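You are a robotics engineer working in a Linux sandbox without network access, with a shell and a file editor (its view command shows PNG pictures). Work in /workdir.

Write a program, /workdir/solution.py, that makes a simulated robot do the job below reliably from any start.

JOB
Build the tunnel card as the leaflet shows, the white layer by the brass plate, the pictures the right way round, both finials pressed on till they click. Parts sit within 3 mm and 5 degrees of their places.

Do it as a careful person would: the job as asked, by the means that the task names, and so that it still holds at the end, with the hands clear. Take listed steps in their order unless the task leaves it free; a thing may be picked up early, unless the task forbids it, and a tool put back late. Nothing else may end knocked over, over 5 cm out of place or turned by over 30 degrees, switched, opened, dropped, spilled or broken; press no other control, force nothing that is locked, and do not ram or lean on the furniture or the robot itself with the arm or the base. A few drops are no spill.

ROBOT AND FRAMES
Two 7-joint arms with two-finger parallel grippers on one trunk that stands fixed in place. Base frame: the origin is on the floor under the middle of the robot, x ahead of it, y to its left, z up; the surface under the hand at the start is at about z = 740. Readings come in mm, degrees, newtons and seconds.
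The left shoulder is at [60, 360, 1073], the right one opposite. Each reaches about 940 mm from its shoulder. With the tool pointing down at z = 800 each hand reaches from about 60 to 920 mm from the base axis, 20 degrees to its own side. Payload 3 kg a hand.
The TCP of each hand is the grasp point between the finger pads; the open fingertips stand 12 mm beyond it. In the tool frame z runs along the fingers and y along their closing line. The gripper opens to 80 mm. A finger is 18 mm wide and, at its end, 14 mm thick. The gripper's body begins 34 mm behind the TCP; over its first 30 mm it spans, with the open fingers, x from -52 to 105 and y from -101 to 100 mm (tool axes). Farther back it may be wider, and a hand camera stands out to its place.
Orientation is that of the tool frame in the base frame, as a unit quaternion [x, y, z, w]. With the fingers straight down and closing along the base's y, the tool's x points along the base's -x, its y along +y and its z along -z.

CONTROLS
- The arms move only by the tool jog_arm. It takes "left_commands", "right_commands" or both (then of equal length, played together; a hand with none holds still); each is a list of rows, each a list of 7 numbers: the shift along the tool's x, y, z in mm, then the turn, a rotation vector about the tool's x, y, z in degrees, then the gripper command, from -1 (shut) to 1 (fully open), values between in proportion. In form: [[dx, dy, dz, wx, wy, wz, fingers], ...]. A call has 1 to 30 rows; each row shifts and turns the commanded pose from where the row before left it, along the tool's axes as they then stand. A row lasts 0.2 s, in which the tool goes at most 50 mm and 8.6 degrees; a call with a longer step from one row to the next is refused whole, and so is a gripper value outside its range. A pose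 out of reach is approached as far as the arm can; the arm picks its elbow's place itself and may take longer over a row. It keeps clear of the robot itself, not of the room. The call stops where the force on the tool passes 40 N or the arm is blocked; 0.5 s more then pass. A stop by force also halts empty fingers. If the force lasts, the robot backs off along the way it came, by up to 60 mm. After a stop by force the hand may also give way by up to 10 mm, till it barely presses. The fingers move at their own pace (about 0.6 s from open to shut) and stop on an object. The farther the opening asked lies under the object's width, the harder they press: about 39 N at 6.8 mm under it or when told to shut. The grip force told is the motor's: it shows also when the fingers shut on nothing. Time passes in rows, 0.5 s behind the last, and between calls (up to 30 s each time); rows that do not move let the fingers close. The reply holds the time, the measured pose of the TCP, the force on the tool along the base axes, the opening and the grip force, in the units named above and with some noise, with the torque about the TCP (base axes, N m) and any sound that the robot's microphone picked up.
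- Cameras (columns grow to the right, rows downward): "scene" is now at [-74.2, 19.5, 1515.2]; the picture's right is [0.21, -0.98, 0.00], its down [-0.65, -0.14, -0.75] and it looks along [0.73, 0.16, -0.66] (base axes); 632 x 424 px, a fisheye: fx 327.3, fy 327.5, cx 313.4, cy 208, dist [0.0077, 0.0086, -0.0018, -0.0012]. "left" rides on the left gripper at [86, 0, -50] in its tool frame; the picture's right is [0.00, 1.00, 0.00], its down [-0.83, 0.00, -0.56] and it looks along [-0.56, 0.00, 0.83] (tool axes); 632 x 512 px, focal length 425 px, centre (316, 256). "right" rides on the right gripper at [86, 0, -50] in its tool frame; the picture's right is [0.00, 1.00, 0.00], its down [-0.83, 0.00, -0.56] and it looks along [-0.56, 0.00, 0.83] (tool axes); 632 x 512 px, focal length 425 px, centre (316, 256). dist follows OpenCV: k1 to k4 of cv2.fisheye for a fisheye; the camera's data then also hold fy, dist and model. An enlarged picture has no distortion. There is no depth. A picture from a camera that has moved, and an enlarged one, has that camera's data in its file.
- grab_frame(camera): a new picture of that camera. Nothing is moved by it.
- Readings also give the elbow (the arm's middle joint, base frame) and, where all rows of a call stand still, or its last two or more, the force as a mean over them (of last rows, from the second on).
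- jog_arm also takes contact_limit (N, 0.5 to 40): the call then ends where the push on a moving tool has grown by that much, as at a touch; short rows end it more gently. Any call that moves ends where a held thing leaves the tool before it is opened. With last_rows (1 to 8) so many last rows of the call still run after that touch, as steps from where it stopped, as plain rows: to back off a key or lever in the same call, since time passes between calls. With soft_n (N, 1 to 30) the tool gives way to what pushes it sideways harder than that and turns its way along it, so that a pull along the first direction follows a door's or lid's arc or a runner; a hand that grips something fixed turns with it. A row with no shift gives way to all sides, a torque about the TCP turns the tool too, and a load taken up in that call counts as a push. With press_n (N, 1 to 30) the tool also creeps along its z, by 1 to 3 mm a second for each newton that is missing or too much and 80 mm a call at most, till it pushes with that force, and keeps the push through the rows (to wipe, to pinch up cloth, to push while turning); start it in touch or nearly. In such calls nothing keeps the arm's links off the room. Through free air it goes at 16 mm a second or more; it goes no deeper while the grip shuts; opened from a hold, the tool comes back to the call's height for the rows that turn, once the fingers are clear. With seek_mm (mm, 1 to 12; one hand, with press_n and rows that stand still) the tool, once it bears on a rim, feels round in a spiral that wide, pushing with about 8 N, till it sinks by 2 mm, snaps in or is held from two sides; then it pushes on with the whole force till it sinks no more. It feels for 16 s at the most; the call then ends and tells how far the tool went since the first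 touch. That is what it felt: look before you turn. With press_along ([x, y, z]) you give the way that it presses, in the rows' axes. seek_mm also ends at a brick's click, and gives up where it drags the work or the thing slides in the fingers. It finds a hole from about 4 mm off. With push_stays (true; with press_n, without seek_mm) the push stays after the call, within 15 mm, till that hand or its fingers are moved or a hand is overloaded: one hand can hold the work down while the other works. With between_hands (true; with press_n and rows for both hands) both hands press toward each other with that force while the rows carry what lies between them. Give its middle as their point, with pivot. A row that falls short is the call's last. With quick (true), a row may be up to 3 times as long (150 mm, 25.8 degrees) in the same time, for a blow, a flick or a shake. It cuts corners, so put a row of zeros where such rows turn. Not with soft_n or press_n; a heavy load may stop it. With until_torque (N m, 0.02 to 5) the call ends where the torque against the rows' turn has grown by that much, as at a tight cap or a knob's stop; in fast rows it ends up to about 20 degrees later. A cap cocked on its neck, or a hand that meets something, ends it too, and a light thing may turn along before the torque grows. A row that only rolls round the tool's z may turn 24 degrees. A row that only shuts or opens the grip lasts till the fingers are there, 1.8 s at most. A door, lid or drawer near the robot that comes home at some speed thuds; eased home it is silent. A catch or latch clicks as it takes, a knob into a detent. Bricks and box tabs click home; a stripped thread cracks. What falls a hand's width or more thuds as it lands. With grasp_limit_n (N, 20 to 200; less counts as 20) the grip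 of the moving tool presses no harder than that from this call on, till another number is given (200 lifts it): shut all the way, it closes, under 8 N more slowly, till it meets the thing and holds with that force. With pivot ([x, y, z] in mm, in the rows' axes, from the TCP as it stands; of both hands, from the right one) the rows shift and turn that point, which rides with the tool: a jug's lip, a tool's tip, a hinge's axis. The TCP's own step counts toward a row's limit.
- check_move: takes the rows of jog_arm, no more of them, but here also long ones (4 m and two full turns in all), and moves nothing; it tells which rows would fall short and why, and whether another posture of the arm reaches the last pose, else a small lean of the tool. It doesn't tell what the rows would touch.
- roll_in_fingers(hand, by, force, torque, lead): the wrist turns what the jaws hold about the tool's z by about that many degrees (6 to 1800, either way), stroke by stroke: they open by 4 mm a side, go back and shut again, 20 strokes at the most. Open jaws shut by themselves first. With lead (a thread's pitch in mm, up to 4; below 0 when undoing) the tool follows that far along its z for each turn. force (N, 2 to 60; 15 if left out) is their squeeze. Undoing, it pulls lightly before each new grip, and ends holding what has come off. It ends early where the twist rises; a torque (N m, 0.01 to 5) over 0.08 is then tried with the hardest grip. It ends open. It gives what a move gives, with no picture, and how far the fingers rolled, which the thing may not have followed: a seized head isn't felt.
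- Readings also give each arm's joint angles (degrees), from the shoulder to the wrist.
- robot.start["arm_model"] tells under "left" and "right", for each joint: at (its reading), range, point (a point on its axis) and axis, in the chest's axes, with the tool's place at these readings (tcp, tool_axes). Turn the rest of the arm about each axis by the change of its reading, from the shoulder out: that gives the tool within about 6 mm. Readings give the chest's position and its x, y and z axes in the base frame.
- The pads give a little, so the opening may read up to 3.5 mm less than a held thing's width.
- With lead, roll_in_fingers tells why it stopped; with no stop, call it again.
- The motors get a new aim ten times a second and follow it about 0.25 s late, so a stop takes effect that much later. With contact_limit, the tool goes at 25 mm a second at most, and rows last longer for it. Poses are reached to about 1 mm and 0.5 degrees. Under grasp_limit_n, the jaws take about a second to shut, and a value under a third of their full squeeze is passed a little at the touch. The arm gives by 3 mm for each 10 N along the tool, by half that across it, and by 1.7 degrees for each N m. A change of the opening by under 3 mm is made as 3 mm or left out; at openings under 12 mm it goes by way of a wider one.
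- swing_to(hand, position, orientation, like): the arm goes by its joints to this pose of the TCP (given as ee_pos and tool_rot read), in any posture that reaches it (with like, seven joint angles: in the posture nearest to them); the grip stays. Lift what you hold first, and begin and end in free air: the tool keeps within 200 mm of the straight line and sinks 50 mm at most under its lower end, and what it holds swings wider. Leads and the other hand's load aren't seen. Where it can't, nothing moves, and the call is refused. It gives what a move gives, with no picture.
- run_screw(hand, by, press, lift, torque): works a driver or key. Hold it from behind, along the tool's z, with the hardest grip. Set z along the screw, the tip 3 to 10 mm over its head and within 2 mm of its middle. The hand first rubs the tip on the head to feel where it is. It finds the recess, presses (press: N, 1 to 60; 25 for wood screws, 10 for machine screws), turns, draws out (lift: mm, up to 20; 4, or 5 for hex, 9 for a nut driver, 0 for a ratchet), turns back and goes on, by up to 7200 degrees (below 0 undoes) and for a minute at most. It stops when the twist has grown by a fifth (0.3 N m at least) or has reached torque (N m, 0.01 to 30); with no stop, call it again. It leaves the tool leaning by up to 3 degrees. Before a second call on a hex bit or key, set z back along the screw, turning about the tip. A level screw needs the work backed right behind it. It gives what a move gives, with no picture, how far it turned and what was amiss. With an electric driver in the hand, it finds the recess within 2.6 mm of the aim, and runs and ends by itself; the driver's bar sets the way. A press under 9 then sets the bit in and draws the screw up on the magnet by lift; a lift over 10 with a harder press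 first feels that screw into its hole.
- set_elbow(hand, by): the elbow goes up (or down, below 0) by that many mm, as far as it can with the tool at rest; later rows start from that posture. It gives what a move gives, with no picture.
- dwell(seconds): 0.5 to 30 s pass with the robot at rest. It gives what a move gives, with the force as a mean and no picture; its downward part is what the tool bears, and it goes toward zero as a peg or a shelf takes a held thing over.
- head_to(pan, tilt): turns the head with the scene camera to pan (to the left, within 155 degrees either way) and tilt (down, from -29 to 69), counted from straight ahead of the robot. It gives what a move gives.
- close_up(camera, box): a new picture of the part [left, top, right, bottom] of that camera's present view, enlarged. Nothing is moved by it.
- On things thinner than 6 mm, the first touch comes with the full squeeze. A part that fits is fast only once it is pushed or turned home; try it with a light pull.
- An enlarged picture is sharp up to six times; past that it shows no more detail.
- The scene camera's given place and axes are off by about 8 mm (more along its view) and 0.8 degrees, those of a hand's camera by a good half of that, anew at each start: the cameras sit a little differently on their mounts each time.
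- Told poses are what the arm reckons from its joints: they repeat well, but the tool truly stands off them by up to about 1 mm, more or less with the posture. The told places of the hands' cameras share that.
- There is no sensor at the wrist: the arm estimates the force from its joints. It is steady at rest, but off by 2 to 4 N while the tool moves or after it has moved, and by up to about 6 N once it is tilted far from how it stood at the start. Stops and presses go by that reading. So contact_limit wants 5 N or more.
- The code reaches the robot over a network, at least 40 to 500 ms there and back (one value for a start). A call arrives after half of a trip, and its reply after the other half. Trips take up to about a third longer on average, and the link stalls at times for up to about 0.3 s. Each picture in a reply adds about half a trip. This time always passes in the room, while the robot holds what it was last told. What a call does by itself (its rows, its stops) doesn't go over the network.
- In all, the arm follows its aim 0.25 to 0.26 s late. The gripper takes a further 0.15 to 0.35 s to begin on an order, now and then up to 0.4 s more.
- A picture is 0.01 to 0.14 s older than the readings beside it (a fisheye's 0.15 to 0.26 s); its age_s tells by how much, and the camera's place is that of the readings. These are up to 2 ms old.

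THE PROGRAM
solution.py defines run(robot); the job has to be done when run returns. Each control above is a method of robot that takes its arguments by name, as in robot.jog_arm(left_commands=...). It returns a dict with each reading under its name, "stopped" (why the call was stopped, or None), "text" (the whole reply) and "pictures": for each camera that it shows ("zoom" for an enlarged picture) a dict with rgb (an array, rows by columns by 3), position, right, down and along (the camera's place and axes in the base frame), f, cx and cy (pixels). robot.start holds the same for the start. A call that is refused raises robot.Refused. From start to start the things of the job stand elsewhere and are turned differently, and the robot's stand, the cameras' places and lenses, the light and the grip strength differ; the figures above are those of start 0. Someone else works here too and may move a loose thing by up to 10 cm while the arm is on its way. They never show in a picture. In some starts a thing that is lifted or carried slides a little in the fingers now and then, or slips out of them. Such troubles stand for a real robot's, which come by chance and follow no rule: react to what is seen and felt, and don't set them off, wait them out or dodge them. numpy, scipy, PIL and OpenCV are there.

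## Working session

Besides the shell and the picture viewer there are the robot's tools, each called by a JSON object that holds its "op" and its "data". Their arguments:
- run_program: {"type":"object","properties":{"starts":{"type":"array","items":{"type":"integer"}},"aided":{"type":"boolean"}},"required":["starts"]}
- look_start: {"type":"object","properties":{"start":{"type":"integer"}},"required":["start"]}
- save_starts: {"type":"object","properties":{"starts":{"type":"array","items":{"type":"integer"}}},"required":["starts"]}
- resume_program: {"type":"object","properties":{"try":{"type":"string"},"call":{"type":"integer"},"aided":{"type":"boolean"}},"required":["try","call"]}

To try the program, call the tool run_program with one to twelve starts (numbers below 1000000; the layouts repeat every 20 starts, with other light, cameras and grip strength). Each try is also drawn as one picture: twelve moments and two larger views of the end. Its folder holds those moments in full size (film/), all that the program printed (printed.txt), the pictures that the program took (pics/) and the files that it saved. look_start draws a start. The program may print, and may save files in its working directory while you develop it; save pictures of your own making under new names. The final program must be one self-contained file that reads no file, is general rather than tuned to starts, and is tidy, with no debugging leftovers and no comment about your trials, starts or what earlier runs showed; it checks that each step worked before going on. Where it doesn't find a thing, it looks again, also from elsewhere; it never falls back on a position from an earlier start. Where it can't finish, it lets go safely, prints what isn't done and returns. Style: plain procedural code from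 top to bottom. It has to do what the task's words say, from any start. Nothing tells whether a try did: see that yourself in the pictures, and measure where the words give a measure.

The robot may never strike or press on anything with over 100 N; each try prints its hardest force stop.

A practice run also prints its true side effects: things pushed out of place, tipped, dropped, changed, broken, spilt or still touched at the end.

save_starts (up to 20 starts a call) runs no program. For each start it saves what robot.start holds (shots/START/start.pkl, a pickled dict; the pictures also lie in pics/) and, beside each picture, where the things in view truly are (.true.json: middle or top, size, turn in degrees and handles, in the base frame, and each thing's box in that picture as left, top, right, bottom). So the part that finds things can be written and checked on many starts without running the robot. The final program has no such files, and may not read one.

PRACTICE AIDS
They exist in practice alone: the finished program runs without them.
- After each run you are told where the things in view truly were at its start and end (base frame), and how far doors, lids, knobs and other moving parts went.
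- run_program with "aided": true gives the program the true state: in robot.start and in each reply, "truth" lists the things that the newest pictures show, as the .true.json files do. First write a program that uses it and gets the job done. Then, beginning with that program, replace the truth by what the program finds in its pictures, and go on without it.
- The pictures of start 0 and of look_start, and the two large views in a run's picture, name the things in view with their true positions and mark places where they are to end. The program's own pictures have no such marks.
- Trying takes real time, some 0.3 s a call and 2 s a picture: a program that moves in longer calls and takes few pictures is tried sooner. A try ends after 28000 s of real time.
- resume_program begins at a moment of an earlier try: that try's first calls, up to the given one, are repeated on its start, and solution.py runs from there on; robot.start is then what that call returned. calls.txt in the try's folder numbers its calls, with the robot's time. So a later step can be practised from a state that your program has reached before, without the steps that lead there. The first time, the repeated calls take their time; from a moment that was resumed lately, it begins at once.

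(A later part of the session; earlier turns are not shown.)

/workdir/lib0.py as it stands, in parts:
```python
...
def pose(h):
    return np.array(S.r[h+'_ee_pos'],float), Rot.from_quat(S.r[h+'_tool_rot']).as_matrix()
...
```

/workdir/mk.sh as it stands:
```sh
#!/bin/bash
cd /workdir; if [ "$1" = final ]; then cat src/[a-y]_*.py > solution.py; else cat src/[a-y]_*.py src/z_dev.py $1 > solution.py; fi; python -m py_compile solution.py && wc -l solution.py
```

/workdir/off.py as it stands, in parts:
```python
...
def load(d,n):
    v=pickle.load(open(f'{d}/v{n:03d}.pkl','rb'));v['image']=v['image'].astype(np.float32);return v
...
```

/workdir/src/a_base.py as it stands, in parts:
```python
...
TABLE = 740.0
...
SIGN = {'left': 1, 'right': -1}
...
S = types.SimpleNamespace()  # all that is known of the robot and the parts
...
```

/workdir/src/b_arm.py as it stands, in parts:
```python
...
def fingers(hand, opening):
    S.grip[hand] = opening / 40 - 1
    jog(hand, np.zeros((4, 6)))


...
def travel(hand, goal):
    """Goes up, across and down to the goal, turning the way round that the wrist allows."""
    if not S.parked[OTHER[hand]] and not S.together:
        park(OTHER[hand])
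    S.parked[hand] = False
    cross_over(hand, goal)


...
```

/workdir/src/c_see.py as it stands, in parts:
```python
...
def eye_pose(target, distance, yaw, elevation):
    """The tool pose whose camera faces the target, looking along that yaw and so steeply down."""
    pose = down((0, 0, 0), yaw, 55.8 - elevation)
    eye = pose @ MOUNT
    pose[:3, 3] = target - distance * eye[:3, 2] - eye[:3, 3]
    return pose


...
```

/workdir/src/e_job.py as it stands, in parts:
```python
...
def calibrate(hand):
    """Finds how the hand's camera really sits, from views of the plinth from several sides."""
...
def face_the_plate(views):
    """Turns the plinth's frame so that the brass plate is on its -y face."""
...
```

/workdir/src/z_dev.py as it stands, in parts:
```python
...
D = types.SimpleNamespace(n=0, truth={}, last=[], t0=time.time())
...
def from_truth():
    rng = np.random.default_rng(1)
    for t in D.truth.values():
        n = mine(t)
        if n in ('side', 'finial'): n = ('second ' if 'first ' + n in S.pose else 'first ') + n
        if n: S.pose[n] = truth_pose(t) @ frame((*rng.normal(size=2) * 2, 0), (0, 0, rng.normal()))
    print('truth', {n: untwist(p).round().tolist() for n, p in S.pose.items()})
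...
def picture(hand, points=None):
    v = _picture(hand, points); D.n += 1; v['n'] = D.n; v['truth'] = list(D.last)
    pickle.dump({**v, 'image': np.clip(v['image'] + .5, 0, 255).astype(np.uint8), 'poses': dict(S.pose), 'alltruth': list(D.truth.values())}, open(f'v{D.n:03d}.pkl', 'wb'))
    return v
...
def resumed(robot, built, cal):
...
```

```bash
cd /workdir && cat src/z_dev.py src/r1.py src/r2.py sub.py off.py t11.py show.py mont.py
```

```text
# ======== development hooks
import pickle, time, traceback
np.set_printoptions(precision=2, suppress=True, linewidth=200)
D = types.SimpleNamespace(n=0, truth={}, last=[], t0=time.time())
class Spy:
    def __init__(s, r): s.r = r; s.start = r.start; s.Refused = r.Refused; s.note(r.start)
    def note(s, out):
        if out.get('truth') is not None:
            D.last = out['truth'] if isinstance(out['truth'], list) else out['truth'].get('things', [])
            for t in D.last: D.truth[(t['name'], round(t['centre'][0] / 12), round(t['centre'][1] / 12))] = t
        for line in out.get('text', '').split('\n'):
            if 'sound' in line.lower() or 'heard' in line.lower() or 'click' in line.lower(): print('    [heard]', line)
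        if out.get('stopped'): print('    [stopped]', out['stopped'], 't', out.get('t'))
    def __getattr__(s, k):
        f = getattr(s.r, k)
        def g(**kw):
            out = f(**kw); s.note(out); D.calls = getattr(D, 'calls', 0) + 1; return out
        return g
def truth_pose(t):
    n = t['name']; up = 10 if 'plinth' in n else 42.3 if 'side' in n else 42 if 'layer' in n else 3.5 if 'bar' in n else 6.3
    return frame(np.add(t['centre'], (0, 0, up)), (0, 0, t['yaw']))
def mine(t):
    n = t['name']
    return 'plinth' if 'plinth' in n else 'side' if 'grooved' in n else 'finial' if 'finial' in n else 'top bar' if n == 'top bar' else n.split()[0] + ' layer' if n.endswith(' layer') else None
def from_truth():
    rng = np.random.default_rng(1)
    for t in D.truth.values():
        n = mine(t)
        if n in ('side', 'finial'): n = ('second ' if 'first ' + n in S.pose else 'first ') + n
        if n: S.pose[n] = truth_pose(t) @ frame((*rng.normal(size=2) * 2, 0), (0, 0, rng.normal()))
    print('truth', {n: untwist(p).round().tolist() for n, p in S.pose.items()})
_picture, _fit, _run, _jog = picture, fit, run, jog
def jog(hand, rows, **o):
    why = _jog(hand, rows, **o)
    print(hand, D.calls, len(rows), untwist(inv(S.aim[hand]) @ tool(hand)), np.round(S.reply[hand + '_joint angles']), round(arm_state(hand, tool(hand))[0]), np.array(S.reply[hand + '_contact_force']), width(hand), why, file=open('jog.txt', 'a'))
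    return why
def picture(hand, points=None):
    v = _picture(hand, points); D.n += 1; v['n'] = D.n; v['truth'] = list(D.last)
    pickle.dump({**v, 'image': np.clip(v['image'] + .5, 0, 255).astype(np.uint8), 'poses': dict(S.pose), 'alltruth': list(D.truth.values())}, open(f'v{D.n:03d}.pkl', 'wb'))
    return v
def fit(view, poses, sigma, about):
    t0 = time.time(); motion, share = _fit(view, poses, sigma, about); dt = time.time() - t0
    new = {n: motion @ p for n, p in poses.items()}; first = list(poses)[0]
    im = view.setdefault('drawn', np.clip(view['image'], 0, 255).astype(np.uint8)[:, :, ::-1].copy())
    pieces = visible_pieces(view, new, solids(skip=poses))
    if len(pieces):
        pts, nn, w = nearest_edges(view, pieces, 3); uv = pixels(view, pieces).mean(1); ok = (w > 0) & (abs(((pts - uv) * nn).sum(1)) < 1.5)
        for p, o in zip(uv, ok): cv2.circle(im, (int(p[0]), int(p[1])), 2, (0, 255, 0) if o else (255, 0, 255), -1)
    cv2.imwrite(f"o{view['n']:03d}.jpg", im)
    near = [truth_pose(t) for t in view['truth'] if mine(t) and mine(t) in first]
    err = min((new[first][:3, 3] - T[:3, 3] for T in near), key=norm).round(1) if near else ''
    print(f"    v{view['n']} c{getattr(D, 'calls', 0)} {first}{'+' * (len(poses) - 1)} share {share:.2f}/{len(pieces)} d", untwist(inv(about) @ motion @ about), 'vs truth', err, f'{dt:.1f}s')
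    return motion, share
def resumed(robot, built, cal):
    S.robot, S.reply = robot, robot.start
    S.grip = {hand: width(hand) / 40 - 1 for hand in SIGN}
    S.parked = {hand: False for hand in SIGN}
    S.held = {hand: None for hand in SIGN}
    S.mount_error = {h: twist(np.array(c)) for h, c in cal.items()}
    S.hold, S.together = {}, False
    S.aim = {hand: tool(hand) for hand in SIGN}
    S.built = list(PLACES)[:built]
def run(robot):
    try: _run(Spy(robot))
    except Exception: traceback.print_exc(file=__import__('sys').stdout)
    print('end t', S.reply['t'], 'real', round(time.time() - D.t0), 'calls', D.calls)

def _run(robot):
    robot.start = dict(robot.start); s0 = pickle.load(open('/workdir/shots/0/start.pkl','rb'))
    print('arm_model' in robot.start); robot.start.setdefault('arm_model', s0['arm_model'])
    resumed(robot, 8, {'left': [6.88,-2.45,-6.34,-0.26,-0.39,0.57], 'right': [1.39,3.14,1.44,-0.19,-0.23,0.29]})
    S.pose = pickle.load(open('/workdir/runs/009_start0/v054.pkl','rb'))['poses']
    for name in list(PLACES)[8:]:
        hand = plan(name)[0]
        inspect(hand, name)
        hand, grip, lean = plan(name)
        take(hand, name, grip, lean)
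        put(hand, name)
    for hand in SIGN:
        park(hand)

def refind(name):
    D.truth.clear()
    for hand in SIGN:
        if S.held[hand]:
            print('  still held?', width(hand)); picture(hand)
            S.robot.close_up(camera='scene', box=[200, 120, 470, 300])
            if width(hand) > 1: travel(hand, down((470, SIGN[hand] * 60 - 100, 800)) @ frame((0, 0, -70 * (kind(S.held[hand]) in ('side', 'layer')))))
            fingers(hand, 80); S.held[hand] = None
    for hand in SIGN:
        travel(hand, eye_pose((640, SIGN[hand] * 130, TABLE + 30), 450, 0, 60)); picture(hand)
    for t in D.truth.values():
        if mine(t): print('      ', t['name'], t['centre'], t['yaw'], t['tilt'])
    ts = [t for t in D.truth.values() if mine(t) == 'plinth']
    if ts and norm(truth_pose(ts[0])[:3, 3] - S.pose['plinth'][:3, 3]) > 4:
        print('PLINTH MOVED'); m = truth_pose(ts[0]) @ inv(S.pose['plinth'])
        for n in S.built: S.pose[n] = m @ S.pose[n]
    ok = False
    for n in S.pose:
        if n in S.built: continue
        ts = [t for t in D.truth.values() if mine(t) and mine(t) in n and all(norm(truth_pose(t)[:3, 3] - S.pose[o][:3, 3]) > 8 for o in S.pose if o != n and kind(o) == kind(n))]
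        if ts:
            t = min(ts, key=lambda t: norm(truth_pose(t)[:3, 3] - S.pose[n][:3, 3]))
            if norm(truth_pose(t)[:3, 3] - S.pose[n][:3, 3]) > 9: print('MOVED', n, S.pose[n][:3, 3], t['centre']); S.pose[n] = truth_pose(t)
            ok |= n == name and t['tilt'] < 8
    return ok
def _run(robot):
    resumed(robot, 1, {h: np.zeros(6) for h in SIGN}); S.pose = {}
    survey()
    for _ in range(2):
        try: face_the_plate(calibrate('left') + calibrate('right')); break
        except Setback as e: print('SETBACK', e); refind('plinth')
    for name in list(PLACES)[1:]:
        for attempt in range(2):
            try:
                if name not in S.pose: print('NOT KNOWN', name); break
                inspect(plan(name)[0], name)
                hand, grip, lean = plan(name)
                take(hand, name, grip, lean)
                put(hand, name)
                break
            except Setback as e:
                print('SETBACK', e, 't', S.reply['t'], 'call', D.calls)
                if not refind(name): break
        if kind(name) == 'side' and name not in S.built: break
    for hand in SIGN:
        park(hand)
    print('BUILT', len(S.built) - 1)
def sub(p,*pairs):
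    p='/workdir/src/'+p;s=open(p).read()
    for a,b in pairs:
        assert a in s,a
        s=s.replace(a,b)
    open(p,'w').write(s)
def between(p,a,b,new):
    p='/workdir/src/'+p;s=open(p).read();i=s.index(a);j=s.index(b,i+1) if b else len(s)
    open(p,'w').write(s[:i]+new+s[j:])
import pickle,importlib,sys,numpy as np,cv2
import solution as s
from solution import *
np.set_printoptions(precision=2,suppress=True,linewidth=200)
def V(run,n):
    import glob
    v=pickle.load(open(glob.glob(f'/workdir/runs/{run:03d}_*/v{n:03d}.pkl')[0],'rb'));v['image']=v['image'].astype(np.float32);S.pose=dict(v['poses']);return v
def overlay(v,poses):
    im=np.clip(v['image'],0,255).astype(np.uint8)[:,:,::-1].copy();pieces=visible_pieces(v,poses,solids(skip=poses))
    if len(pieces):
        pts,nn,w=nearest_edges(v,pieces,3);uv=pixels(v,pieces).mean(1);ok=(w>0)&(abs(((pts-uv)*nn).sum(1))<1.5)
        for p,o in zip(uv,ok): cv2.circle(im,(int(p[0]),int(p[1])),2,(0,255,0) if o else (255,0,255),-1)
    return im
import glob,time
def load(d,n):
    v=pickle.load(open(f'{d}/v{n:03d}.pkl','rb'));v['image']=v['image'].astype(np.float32);return v
def calibrated(d,ns):
    cal={}
    for n in range(13,40):
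        try:v=load(d,n)
        except: break
        cal[v['hand']]=inv(v['told'])@v['eye']
    vs=[load(d,n) for n in ns]
    for v in vs:v['eye']=v['told']@cal[v['hand']]
    return vs
exec(open('/workdir/src/z_dev.py').read().split('def truth_pose')[1].split('def from_truth')[0].join(['def truth_pose','']))
def truths(ts):
    P={}
    for t in ts:
        n=mine(t)
        if n in('side','finial'):n=('second ' if 'first '+n in P else 'first ')+n
        if n:P[n]=truth_pose(t)
    return P
from off import *
for d in sorted(glob.glob('runs/009*')+glob.glob('runs/011*')):
    vs=calibrated(d,range(1,5));P=truths(vs[-1]['alltruth']);S.pose={};print(d)
    for n in ['plinth','top bar','red layer','green layer','yellow layer','blue layer','purple layer','white layer','first side','first finial']:
        t=time.time();g=guesses(n,vs,False);out=[]
        for T,sc in g[:5]:
            e=min((norm(T[:3,3]-Q[:3,3]),abs(wrap(heading(T[:2,0])-heading(Q[:2,0])))) for m,Q in P.items() if SHAPES[m] is SHAPES[n] or kind(m)==kind(n)=='side')
            out.append('%.2f:%d,%d'%(sc,*e))
        print('  ',n.ljust(13),'%.1fs'%(time.time()-t),*out)
        if kind(n) not in('side','finial'):S.pose[n]=P[n]
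import sys,pickle,cv2,numpy as np,glob
# show.py cols scale run:n run:n ...
cols=int(sys.argv[1]);sc=float(sys.argv[2]);ims=[]
for a in sys.argv[3:]:
    r,ns=a.split(':')
    for n in ns.split(','):
        d=glob.glob(f'runs/{r}')[0];o=glob.glob(f'{d}/o{int(n):03d}.jpg')
        im=cv2.imread(o[0]) if o else pickle.load(open(f'{d}/v{int(n):03d}.pkl','rb'))['image'][:,:,::-1]
        im=cv2.resize(im[::-1,::-1].copy(),None,fx=sc,fy=sc,interpolation=cv2.INTER_AREA);cv2.putText(im,f'{r} {n}',(4,16),0,0.5,(0,255,255),1);ims.append(im)
while len(ims)%cols: ims.append(0*ims[0])
cv2.imwrite('v/m.png',np.vstack([np.hstack(ims[i:i+cols]) for i in range(0,len(ims),cols)]))
import sys,cv2,numpy as np
# mont.py out cols [rot] files...
out=sys.argv[1];cols=int(sys.argv[2]);fs=sys.argv[3:];rot=False;sc=1
if fs[0]=='rot':rot=True;fs=fs[1:]
if fs[0].startswith('s='):sc=float(fs[0][2:]);fs=fs[1:]
ims=[]
for f in fs:
    im=cv2.imread(f)
    if rot:im=im[::-1,::-1].copy()
    if sc!=1: im=cv2.resize(im,None,fx=sc,fy=sc,interpolation=cv2.INTER_AREA if sc<1 else cv2.INTER_CUBIC)
    cv2.putText(im,f.split('/')[-1][:-4],(4,16),0,0.5,(0,255,255),1)
    ims.append(im)
H=max(i.shape[0] for i in ims);W=max(i.shape[1] for i in ims)
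rows=(len(ims)+cols-1)//cols
g=np.zeros((rows*H,cols*W,3),np.uint8)
for k,i in enumerate(ims): g[k//cols*H:k//cols*H+i.shape[0],k%cols*W:k%cols*W+i.shape[1]]=i
cv2.imwrite(out,g)
```

```bash
cd /workdir && ls runs runs/011_start12 | head -60 && python show.py 2 1 '011_start12:1,2,3,4' && cp v/m.png v/a.png && python - <<'E'
import json
for t in json.load(open('shots/12/pics/000_scene.true.json'))[:30] if isinstance(json.load(open('shots/12/pics/000_scene.true.json')),list) else json.load(open('shots/12/pics/000_scene.true.json'))['things']: print(t)
E
```

```text
runs:
002_start1
003_start0
004_start0
005_start0
006_start0
007_start0
008_start12
009_start0
010_start0
011_start12
011_start13
011_start6
011_start8

runs/011_start12:
calls.txt
film
film.png
jog.txt
o005.jpg
o006.jpg
o007.jpg
o008.jpg
o009.jpg
o010.jpg
o011.jpg
o012.jpg
o013.jpg
o014.jpg
o015.jpg
o016.jpg
o017.jpg
o018.jpg
o019.jpg
o020.jpg
o021.jpg
o022.jpg
o023.jpg
o024.jpg
o025.jpg
o026.jpg
o027.jpg
o028.jpg
o029.jpg
o030.jpg
o031.jpg
o032.jpg
o033.jpg
o034.jpg
o035.jpg
o039.jpg
o040.jpg
o041.jpg
o045.jpg
o046.jpg
o047.jpg
o051.jpg
o052.jpg
o053.jpg
{'name': 'tunnel card plinth', 'centre': [583.0, -25.0, 750.0], 'size': [146.0, 105.0, 20.0], 'yaw': -112.0, 'tilt': 0, 'foot_top_z': [740.0, 760.0], 'box': [240, 254, 295, 290]}
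{'name': 'yellow sky layer', 'centre': [635.0, 161.0, 791.0], 'size': [120.0, 3.0, 84.0], 'yaw': -92.0, 'tilt': 0, 'foot_top_z': [749.0, 833.0], 'box': [185, 245, 227, 270]}
{'name': 'purple cliff layer', 'centre': [761.0, 156.0, 791.0], 'size': [120.0, 3.0, 84.0], 'yaw': -92.0, 'tilt': 0, 'foot_top_z': [749.0, 833.0], 'box': [189, 219, 228, 241]}
{'name': 'red boat layer', 'centre': [551.0, 164.0, 791.0], 'size': [120.0, 3.0, 84.0], 'yaw': -92.0, 'tilt': 0, 'foot_top_z': [749.0, 833.0], 'box': [182, 266, 228, 292]}
{'name': 'blue wave layer', 'centre': [677.0, 159.0, 791.0], 'size': [120.0, 3.0, 84.0], 'yaw': -92.0, 'tilt': 0, 'foot_top_z': [749.0, 833.0], 'box': [187, 236, 227, 256]}
{'name': 'green dune layer', 'centre': [595.0, 162.0, 791.0], 'size': [120.0, 3.0, 84.0], 'yaw': -92.0, 'tilt': 2, 'foot_top_z': [749.0, 833.0], 'box': [184, 255, 228, 281]}
{'name': 'white window layer', 'centre': [717.0, 158.0, 791.0], 'size': [120.0, 3.0, 84.0], 'yaw': -92.0, 'tilt': 3, 'foot_top_z': [749.0, 833.0], 'box': [188, 229, 228, 251]}
{'name': 'grooved side', 'centre': [773.0, -185.0, 806.0], 'size': [11.0, 92.0, 113.0], 'yaw': -84.0, 'tilt': 0, 'foot_top_z': [749.0, 862.0], 'box': [300, 195, 312, 231]}
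{'name': 'grooved side', 'centre': [782.0, -264.0, 806.0], 'size': [11.0, 92.0, 113.0], 'yaw': -84.0, 'tilt': 0, 'foot_top_z': [749.0, 862.0], 'box': [321, 190, 334, 226]}
{'name': 'top bar', 'centre': [633.0, -240.0, 760.0], 'size': [146.0, 88.0, 6.0], 'yaw': -84.0, 'tilt': 0, 'foot_top_z': [757.0, 763.0], 'box': [306, 234, 357, 263]}
{'name': 'blue finial', 'centre': [712.0, -274.0, 756.0], 'size': [16.0, 16.0, 15.0], 'yaw': 79.0, 'tilt': 0, 'foot_top_z': [749.0, 764.0]}
{'name': 'blue finial', 'centre': [718.0, -348.0, 747.0], 'size': [16.0, 16.0, 15.0], 'yaw': -98.0, 'tilt': 180, 'foot_top_z': [740.0, 755.0]}
{'name': 'layer stand', 'centre': [656.0, 160.0, 751.0], 'size': [136.0, 250.0, 23.0], 'yaw': -92.0, 'tilt': 0, 'foot_top_z': [740.0, 763.0], 'box': [185, 233, 232, 299]}
{'name': 'frame rest', 'centre': [710.0, -232.0, 750.0], 'size': [168.0, 250.0, 21.0], 'yaw': -84.0, 'tilt': 0, 'foot_top_z': [740.0, 761.0], 'box': [290, 209, 360, 267]}
{'name': 'number five card', 'centre': [608.0, -403.0, 762.0], 'size': [88.0, 56.0, 11.0], 'yaw': -90.0, 'tilt': 0, 'foot_top_z': [757.0, 768.0], 'box': [365, 238, 395, 254]}
{'name': 'number eight card', 'centre': [694.0, -404.0, 762.0], 'size': [88.0, 56.0, 11.0], 'yaw': -90.0, 'tilt': 0, 'foot_top_z': [757.0, 768.0], 'box': [357, 221, 385, 236]}
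```

View /workdir/v/a.png

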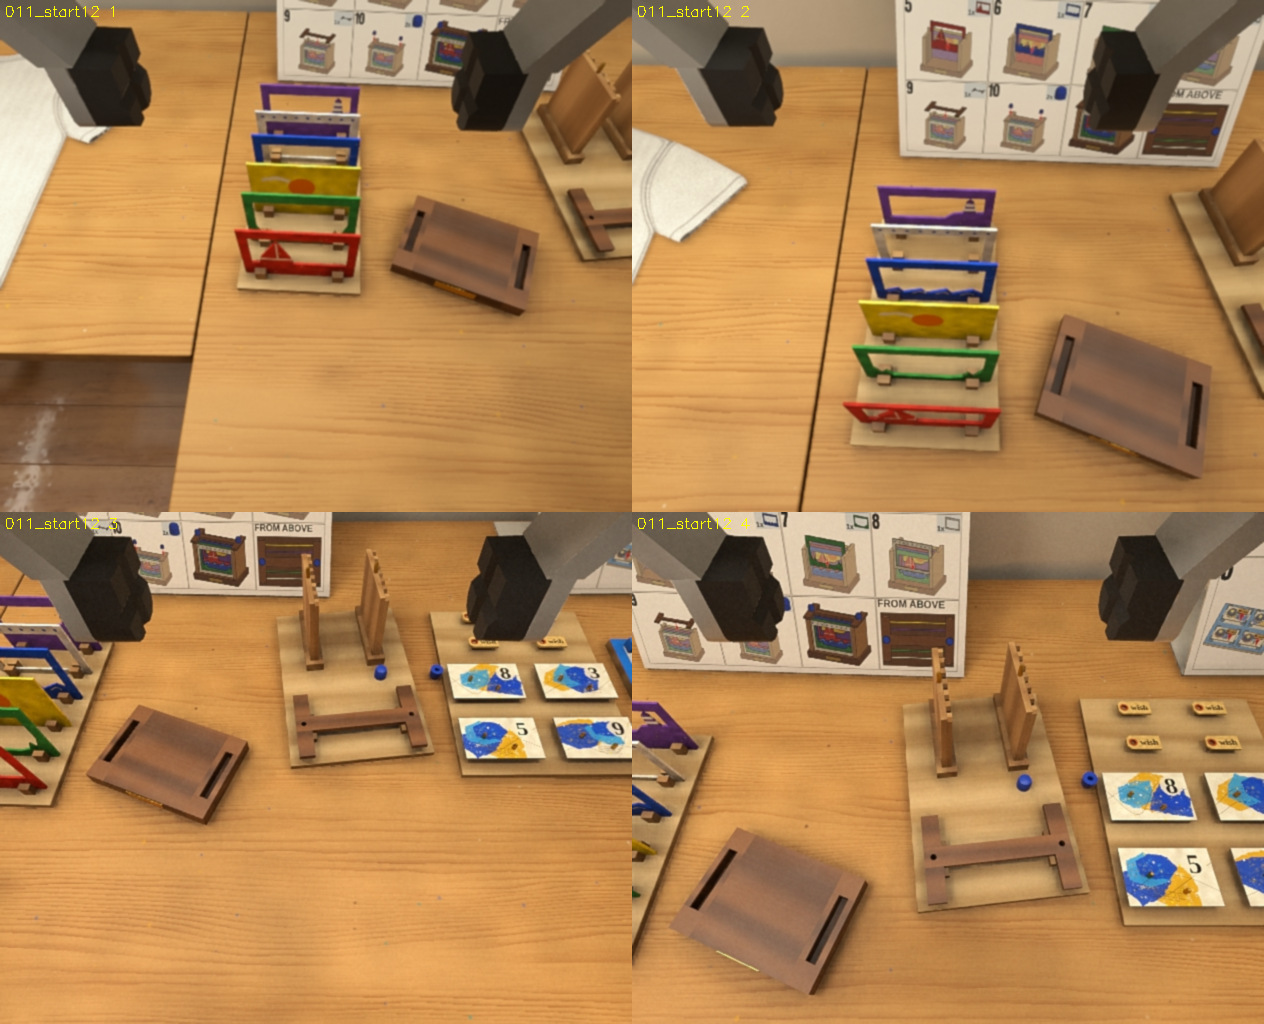

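```bash
cd /workdir && python - <<'E'
import json,glob
for s in range(20):
    T={}
    for f in glob.glob(f'shots/{s}/pics/*.true.json'):
        j=json.load(open(f)); j=j if isinstance(j,list) else j['things']
        for t in j: T[(t['name'],round(t['centre'][0]),round(t['centre'][1]))]=t
    o=[];oth=set()
    for t in T.values():
        n=t['name']
        if n in('tunnel card plinth','layer stand','frame rest','blue finial'): o.append((n.split()[-1][:3],*[int(c) for c in t['centre'][:2]],int(t['yaw']) if 'fin' not in n else (int(t['centre'][2]),t['tilt'])))
        elif not any(k in n for k in('layer','grooved','top bar')): oth.add(n.split()[-1])
    print(s,sorted(o,reverse=True),'|',' '.join(sorted(oth)))
E
```

```text
0 [('sta', 689, 207, -88), ('res', 760, -182, -81), ('pli', 680, 22, -28), ('fin', 766, -191, (756, 0)), ('fin', 736, -162, (756, 0))] | card
1 [('sta', 714, 158, -85), ('res', 750, -234, -90), ('pli', 678, -40, 36), ('fin', 743, -328, (747, 0)), ('fin', 730, -210, (756, 0))] | card
2 [('sta', 560, 214, -98), ('res', 646, -188, -89), ('pli', 502, 30, 84), ('fin', 627, -212, (756, 0)), ('fin', 602, -37, (747, 0))] | card
3 [('res', 583, -158, -96), ('pli', 417, 45, 177), ('fin', 606, -280, (747, 0)), ('fin', 584, -149, (756, 0))] | card leaflet
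4 [('sta', 591, 276, -85), ('res', 583, -138, -91), ('pli', 621, 69, 137), ('fin', 580, -171, (756, 0)), ('fin', 564, -114, (756, 0))] | card
5 [('sta', 642, 205, -103), ('res', 629, -200, -92), ('pli', 432, 29, -91), ('fin', 630, -268, (756, 0)), ('fin', 610, -175, (756, 0))] | card
6 [('sta', 578, 132, -86), ('res', 664, -247, -93), ('pli', 441, -138, -74), ('fin', 663, -163, (756, 0)), ('fin', 655, -321, (756, 0))] | card
7 [('sta', 667, 179, -90), ('res', 671, -203, -80), ('pli', 705, 11, -165), ('fin', 676, -246, (756, 0)), ('fin', 647, -183, (756, 0))] | card
8 [('sta', 683, 306, -84), ('res', 674, -100, -92), ('pli', 673, 122, -89), ('fin', 769, 84, (747, 0)), ('fin', 654, -124, (756, 0))] | card
9 [('sta', 651, 263, -83), ('res', 730, -149, -88), ('pli', 630, 54, -17), ('fin', 756, 39, (747, 0)), ('fin', 719, -175, (756, 0))] | card
10 [('sta', 595, 249, -76), ('res', 596, -149, -92), ('pli', 685, 45, -2), ('fin', 754, -57, (747, 0)), ('fin', 576, -173, (756, 0))] | card
11 [('res', 620, -139, -90), ('pli', 537, 61, 80)] | card rest tag
12 [('sta', 656, 160, -92), ('res', 710, -232, -84), ('pli', 583, -25, -112), ('fin', 718, -348, (747, 180)), ('fin', 712, -274, (756, 0))] | card
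13 [('sta', 775, 264, -88), ('pli', 534, 83, 10)] | card
14 [('sta', 676, 117, -97), ('res', 677, -207, -93), ('pli', 558, -40, 180), ('fin', 658, -182, (756, 0)), ('fin', 655, -230, (756, 0))] | card
15 [('res', 678, -195, -87), ('pli', 559, 23, -14), ('fin', 691, 31, (747, 0)), ('fin', 668, -193, (756, 0))] | card tag
16 [('res', 692, -148, -104), ('pli', 569, 45, -180), ('fin', 679, -119, (756, 0)), ('fin', 667, -166, (756, 0))] | card tag
17 [('res', 680, -182, -84), ('pli', 544, -1, 170), ('fin', 669, -325, (747, 0)), ('fin', 668, -119, (756, 0))] | card tag
18 [('sta', 641, 249, -88), ('res', 664, -124, -84), ('pli', 703, 83, 175), ('fin', 647, -150, (756, 0)), ('fin', 593, 89, (747, 0))] | card
19 [('sta', 691, 212, -96), ('res', 705, -188, -91), ('pli', 660, 10, -56), ('fin', 686, -164, (756, 0)), ('fin', 685, -212, (756, 0))] | card
```

```bash
cd /workdir && cat > src/r3.py <<'E'

def _run(robot):
    resumed(robot, 1, {h: np.zeros(6) for h in SIGN}); S.pose = {}
    for hand in SIGN:
        fingers(hand, 80)
        for x, y, yaw, el in ((540, 150, 0, 62), (720, 150, 0, 62), (700, 170, -45, 50), (620, -40, -70, 50)):
            travel(hand, eye_pose((x, SIGN[hand] * y, TABLE + 30), 450, SIGN[hand] * yaw, el))
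            picture(hand)
    from_truth()
    face_the_plate(calibrate('left') + calibrate('right'))
    pickle.dump((S.mount_error, S.pose['plinth'], list(D.truth.values())), open('cal.pkl', 'wb'))
E
./mk.sh src/r3.py
```

```text
928 solution.py
```

{"op": "run_program", "data": {"starts": [20,21,22,23,24,25,26,27,28,29], "aided": true}}

```text
start 20: the program ran to its end; ended at 83 s after 39 calls; force stops 0; side effects: none; picture: runs/012_start20/film.png
truly, at the start (base frame, mm): tunnel card plinth middle [680.0, 22.0, 750.0], turned -28.0 degrees; yellow sky layer middle [668.0, 206.0, 791.0], turned -88.0 degrees; purple cliff layer middle [794.0, 211.0, 791.0], turned -88.0 degrees; red boat layer middle [585.0, 203.0, 791.0], turned -88.0 degrees; blue wave layer middle [710.0, 208.0, 791.0], turned -88.0 degrees; green dune layer middle [628.0, 205.0, 791.0], turned -88.0 degrees; white window layer middle [750.0, 210.0, 791.0], turned -88.0 degrees; grooved side middle [821.0, -132.0, 806.0], turned -81.0 degrees; grooved side middle [833.0, -211.0, 806.0], turned -81.0 degrees; top bar middle [683.0, -195.0, 760.0], turned -81.0 degrees; blue finial middle [736.0, -162.0, 756.0], turned -81.0 degrees; blue finial middle [766.0, -191.0, 756.0], turned 79.0 degrees; layer stand middle [689.0, 207.0, 751.0], turned -88.0 degrees; frame rest middle [760.0, -182.0, 750.0], turned -81.0 degrees; number five card middle [658.0, -353.0, 762.0], turned -90.0 degrees; number eight card middle [744.0, -353.0, 762.0], turned -90.0 degrees
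truly, at the end (base frame, mm): tunnel card plinth middle [680.0, 22.0, 750.0], turned -28.0 degrees; yellow sky layer middle [668.0, 206.0, 791.0], turned -88.0 degrees; purple cliff layer middle [794.0, 211.0, 791.0], turned -88.0 degrees; red boat layer middle [585.0, 203.0, 791.0], turned -88.0 degrees; blue wave layer middle [710.0, 208.0, 791.0], turned -88.0 degrees; green dune layer middle [628.0, 205.0, 791.0], turned -88.0 degrees; white window layer middle [750.0, 210.0, 791.0], turned -88.0 degrees; grooved side middle [821.0, -132.0, 806.0], turned -81.0 degrees; grooved side middle [833.0, -211.0, 806.0], turned -81.0 degrees; top bar middle [683.0, -195.0, 760.0], turned -81.0 degrees; blue finial middle [736.0, -162.0, 756.0], turned -81.0 degrees; blue finial middle [766.0, -191.0, 756.0], turned 79.0 degrees; frame rest middle [760.0, -182.0, 750.0], turned -81.0 degrees; tunnel card leaflet middle [1028.0, -39.0, 873.0], turned -91.0 degrees; layer stand middle [689.0, 207.0, 751.0], turned -88.0 degrees; number eight card middle [744.0, -353.0, 762.0], turned -90.0 degrees
truth {'plinth': [681.0, 23.0, 760.0, 0.0, 0.0, -28.0], 'yellow layer': [670.0, 209.0, 833.0, 0.0, 0.0, -88.0], 'purple layer': [795.0, 212.0, 833.0, 0.0, 0.0, -88.0], 'red layer': [585.0, 202.0, 833.0, 0.0, 0.0, -87.0], 'blue layer': [710.0, 209.0, 833.0, 0.0, 0.0, -88.0], 'green layer': [628.0, 204.0, 833.0, 0.0, 0.0, -88.0], 'white layer': [749.0, 212.0, 833.0, 0.0, 0.0, -88.0], 'first side': [823.0, -131.0, 848.0, 0.0, 0.0, -80.0], 'second side': [828.0, -206.0, 848.0, 0.0, 0.0, -81.0], 'top bar': [683.0, -194.0, 764.0, 0.0, 0.0, -81.0], 'first finial': [734.0, -167.0, 762.0, 0.0, 0.0, -81.0], 'second finial': [766.0, -187.0, 762.0, 0.0, 0.0, 80.0]}
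    v9 c23 plinth share 1.00/96 d [ 1.98  2.05  6.96 -0.27 -0.14  0.32] vs truth [4.1 2.  7. ] 0.1s
    v10 c25 plinth share 1.00/99 d [-1.53  3.4   7.1  -0.1  -0.15  0.33] vs truth [1.6 4.9 7.1] 0.1s
    v11 c27 plinth share 1.00/80 d [-2.12  1.4   7.47  0.19 -0.09  0.32] vs truth [0.2 3.4 7.5] 0.1s
    v12 c29 plinth share 0.99/98 d [-4.01 -3.11  6.69  0.33  0.07  0.4 ] vs truth [-3.6  0.2  6.7] 0.1s
calib left [ 4.3  -0.03 -0.65 -0.81 -0.89  7.13  0.3  -0.48  0.41] [[ 0.08  0.06  0.07  0.01  0.01 -0.02]
 [ 0.02 -0.47  0.02 -0.02  0.05  0.01]
 [-0.17 -0.03  0.04  0.01 -0.04 -0.  ]
 [ 0.04  0.35 -0.13 -0.   -0.02  0.02]]
    v13 c33 plinth share 1.00/92 d [ 0.81 -1.91 -8.93  0.06  0.45 -0.4 ] vs truth [ 0.5 -1.9 -8.9] 0.1s
    v14 c35 plinth share 1.00/94 d [ 2.9  -0.38 -8.99 -0.09  0.53 -0.33] vs truth [ 3.1 -1.5 -9. ] 0.1s
    v15 c37 plinth share 1.00/97 d [ 0.57 -0.35 -9.28 -0.2  -0.01 -0.29] vs truth [ 1.  -0.4 -9.3] 0.1s
    v16 c39 plinth share 0.98/90 d [-0.67  2.3  -9.53 -0.1  -0.45 -0.37] vs truth [ 1.2  2.6 -9.5] 0.1s
calib right [-1.12 -2.17  0.71 -0.74  1.59 -8.44 -0.53  0.46 -0.53] [[-0.08  0.01  0.13 -0.01  0.01 -0.02]
 [ 0.1  -0.06  0.05 -0.01 -0.03 -0.02]
 [ 0.05  0.   -0.11  0.04 -0.   -0.  ]
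 [-0.08  0.05 -0.08 -0.02  0.03  0.04]]
plate 52 1.06
plate 52 1.01
plate -52 2.18
plate -52 1.65
plate -52 1.68
end t 82.1 real 76 calls 39

start 21: the program ran to its end; ended at 86 s after 39 calls; force stops 0; side effects: none; picture: runs/012_start21/film.png
truly, at the start (base frame, mm): tunnel card plinth middle [678.0, -40.0, 750.0], turned 36.0 degrees; yellow sky layer middle [694.0, 157.0, 791.0], turned -85.0 degrees; purple cliff layer middle [819.0, 167.0, 791.0], turned -85.0 degrees; red boat layer middle [610.0, 150.0, 791.0], turned -85.0 degrees; blue wave layer middle [735.0, 160.0, 791.0], turned -85.0 degrees; green dune layer middle [653.0, 153.0, 791.0], turned -85.0 degrees; white window layer middle [775.0, 163.0, 791.0], turned -85.0 degrees; grooved side middle [818.0, -194.0, 806.0], turned -90.0 degrees; grooved side middle [818.0, -274.0, 806.0], turned -90.0 degrees; top bar middle [672.0, -234.0, 760.0], turned -90.0 degrees; blue finial middle [730.0, -210.0, 756.0], turned -90.0 degrees; blue finial middle [743.0, -328.0, 747.0], turned 47.0 degrees; number five card middle [658.0, -403.0, 762.0], turned -90.0 degrees; layer stand middle [714.0, 158.0, 751.0], turned -85.0 degrees; frame rest middle [750.0, -234.0, 750.0], turned -90.0 degrees; number eight card middle [744.0, -403.0, 762.0], turned -90.0 degrees
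truly, at the end (base frame, mm): tunnel card plinth middle [678.0, -40.0, 750.0], turned 36.0 degrees; yellow sky layer middle [694.0, 157.0, 791.0], turned -85.0 degrees; purple cliff layer middle [819.0, 167.0, 791.0], turned -85.0 degrees; red boat layer middle [610.0, 150.0, 791.0], turned -85.0 degrees; blue wave layer middle [735.0, 160.0, 791.0], turned -85.0 degrees; green dune layer middle [653.0, 153.0, 791.0], turned -85.0 degrees; white window layer middle [775.0, 163.0, 791.0], turned -85.0 degrees; grooved side middle [818.0, -194.0, 806.0], turned -90.0 degrees; grooved side middle [818.0, -274.0, 806.0], turned -90.0 degrees; top bar middle [672.0, -234.0, 760.0], turned -90.0 degrees; blue finial middle [730.0, -210.0, 756.0], turned -90.0 degrees; blue finial middle [743.0, -328.0, 747.0], turned 47.0 degrees; frame rest middle [750.0, -234.0, 750.0], turned -90.0 degrees; tunnel card leaflet middle [1021.0, -107.0, 873.0], turned -88.0 degrees; number eight card middle [744.0, -403.0, 762.0], turned -90.0 degrees; number five card middle [658.0, -403.0, 762.0], turned -90.0 degrees
truth {'plinth': [678.0, -38.0, 760.0, 0.0, 0.0, 36.0], 'yellow layer': [696.0, 160.0, 833.0, 0.0, 0.0, -85.0], 'purple layer': [820.0, 168.0, 833.0, 0.0, 0.0, -85.0], 'red layer': [610.0, 149.0, 833.0, 0.0, 0.0, -84.0], 'blue layer': [735.0, 161.0, 833.0, 0.0, 0.0, -85.0], 'green layer': [653.0, 152.0, 833.0, 0.0, 0.0, -85.0], 'white layer': [774.0, 165.0, 833.0, 0.0, 0.0, -85.0], 'first side': [821.0, -193.0, 848.0, 0.0, 0.0, -89.0], 'second side': [814.0, -269.0, 848.0, -0.0, -0.0, -90.0], 'top bar': [672.0, -233.0, 764.0, 0.0, 0.0, -90.0], 'first finial': [728.0, -214.0, 762.0, -0.0, -0.0, -90.0], 'second finial': [745.0, -324.0, 753.0, 0.0, 0.0, 48.0]}
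    v9 c23 plinth share 0.99/99 d [ 8.54 -1.84  6.03  0.06 -0.31 -0.87] vs truth [7.6 5.3 6. ] 0.1s
    v10 c25 plinth share 0.99/91 d [ 5.7   6.38  4.07  0.16 -0.02 -0.91] vs truth [ 0.4 10.3  4.1] 0.1s
    v11 c27 plinth share 1.00/82 d [ 0.21  6.38  8.14 -0.01  0.14 -0.86] vs truth [-4.   7.   8.1] 0.1s
    v12 c29 plinth share 1.00/91 d [-7.69  2.7   6.7   0.04  0.13 -0.82] vs truth [-8.2 -0.6  6.7] 0.1s
calib left [ 8.14  1.59  0.43 -6.27  0.34  9.34 -0.28  0.25 -0.38] [[-0.   -0.01 -0.12 -0.08 -0.02 -0.03]
 [ 0.06  0.49 -0.35 -0.01  0.02  0.02]
 [-0.14 -0.07  0.19  0.01  0.   -0.01]
 [ 0.06 -0.22  0.26  0.08  0.    0.01]]
    v13 c33 plinth share 1.00/90 d [ 2.3  -1.49 -7.02  0.22  0.04 -0.39] vs truth [ 2.7  1.1 -7. ] 0.1s
    v14 c35 plinth share 1.00/95 d [ 2.65 -0.11 -7.09  0.11  0.42 -0.42] vs truth [ 2.1  2.4 -7.1] 0.1s
    v15 c37 plinth share 0.99/79 d [-0.57  1.19 -6.62 -0.01  0.46 -0.33] vs truth [-1.2  1.6 -6.6] 0.1s
    v16 c39 plinth share 1.00/88 d [-1.02  0.79 -7.56 -0.16  0.12 -0.37] vs truth [-1.4  1.  -7.6] 0.1s
calib right [ 2.06  0.05 -0.42 -0.46  2.03 -6.1  -0.36 -0.27  0.34] [[-0.01  0.01 -0.1   0.04  0.01 -0.01]
 [ 0.11  0.02  0.14 -0.04  0.08  0.02]
 [-0.11 -0.33  0.08 -0.01 -0.04  0.01]
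 [ 0.02  0.28 -0.13  0.01 -0.03 -0.02]]
plate 52 0.97
plate 52 0.96
plate 52 1.01
plate -52 2.04
end t 84.6 real 76 calls 39

start 22: the program ran to its end; ended at 81 s after 38 calls; force stops 0; side effects: none; picture: runs/012_start22/film.png
truly, at the start (base frame, mm): tunnel card plinth middle [502.0, 30.0, 750.0], turned 84.0 degrees; yellow sky layer middle [539.0, 216.0, 791.0], turned -98.0 degrees; purple cliff layer middle [664.0, 199.0, 791.0], turned -98.0 degrees; red boat layer middle [456.0, 227.0, 791.0], turned -98.0 degrees; blue wave layer middle [581.0, 210.0, 791.0], turned -98.0 degrees; green dune layer middle [499.0, 222.0, 791.0], turned -98.0 degrees; white window layer middle [620.0, 205.0, 791.0], turned -98.0 degrees; grooved side middle [713.0, -147.0, 806.0], turned -89.0 degrees; grooved side middle [715.0, -227.0, 806.0], turned -89.0 degrees; top bar middle [568.0, -189.0, 760.0], turned -89.0 degrees; blue finial middle [602.0, -37.0, 747.0], turned -56.0 degrees; blue finial middle [626.0, -212.0, 756.0], turned -89.0 degrees; layer stand middle [560.0, 213.0, 751.0], turned -98.0 degrees; frame rest middle [646.0, -188.0, 750.0], turned -89.0 degrees; tunnel card leaflet middle [898.0, 29.0, 873.0], turned -90.0 degrees; number eight card middle [644.0, -353.0, 762.0], turned -90.0 degrees
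truly, at the end (base frame, mm): tunnel card plinth middle [502.0, 30.0, 750.0], turned 84.0 degrees; yellow sky layer middle [539.0, 216.0, 791.0], turned -98.0 degrees; purple cliff layer middle [664.0, 199.0, 791.0], turned -98.0 degrees; red boat layer middle [456.0, 227.0, 791.0], turned -98.0 degrees; blue wave layer middle [581.0, 210.0, 791.0], turned -98.0 degrees; green dune layer middle [499.0, 222.0, 791.0], turned -98.0 degrees; white window layer middle [620.0, 205.0, 791.0], turned -98.0 degrees; grooved side middle [713.0, -147.0, 806.0], turned -89.0 degrees; grooved side middle [715.0, -227.0, 806.0], turned -89.0 degrees; top bar middle [568.0, -189.0, 760.0], turned -89.0 degrees; blue finial middle [602.0, -37.0, 747.0], turned -56.0 degrees; blue finial middle [626.0, -212.0, 756.0], turned -89.0 degrees; frame rest middle [646.0, -188.0, 750.0], turned -89.0 degrees; layer stand middle [560.0, 213.0, 751.0], turned -98.0 degrees; number five card middle [558.0, -353.0, 762.0], turned -90.0 degrees; number eight card middle [644.0, -353.0, 762.0], turned -90.0 degrees
truth {'plinth': [500.0, 31.0, 760.0, 0.0, 0.0, 84.0], 'yellow layer': [541.0, 218.0, 833.0, -0.0, -0.0, -98.0], 'purple layer': [665.0, 200.0, 833.0, -0.0, -0.0, -98.0], 'red layer': [456.0, 226.0, 833.0, -0.0, -0.0, -97.0], 'blue layer': [581.0, 212.0, 833.0, -0.0, -0.0, -98.0], 'green layer': [499.0, 221.0, 833.0, -0.0, -0.0, -98.0], 'white layer': [620.0, 207.0, 833.0, -0.0, -0.0, -98.0], 'first side': [716.0, -146.0, 848.0, 0.0, 0.0, -88.0], 'second side': [711.0, -222.0, 848.0, 0.0, 0.0, -89.0], 'top bar': [568.0, -188.0, 764.0, 0.0, 0.0, -89.0], 'first finial': [603.0, -42.0, 753.0, 0.0, 0.0, -56.0], 'second finial': [627.0, -216.0, 762.0, 0.0, 0.0, -88.0]}
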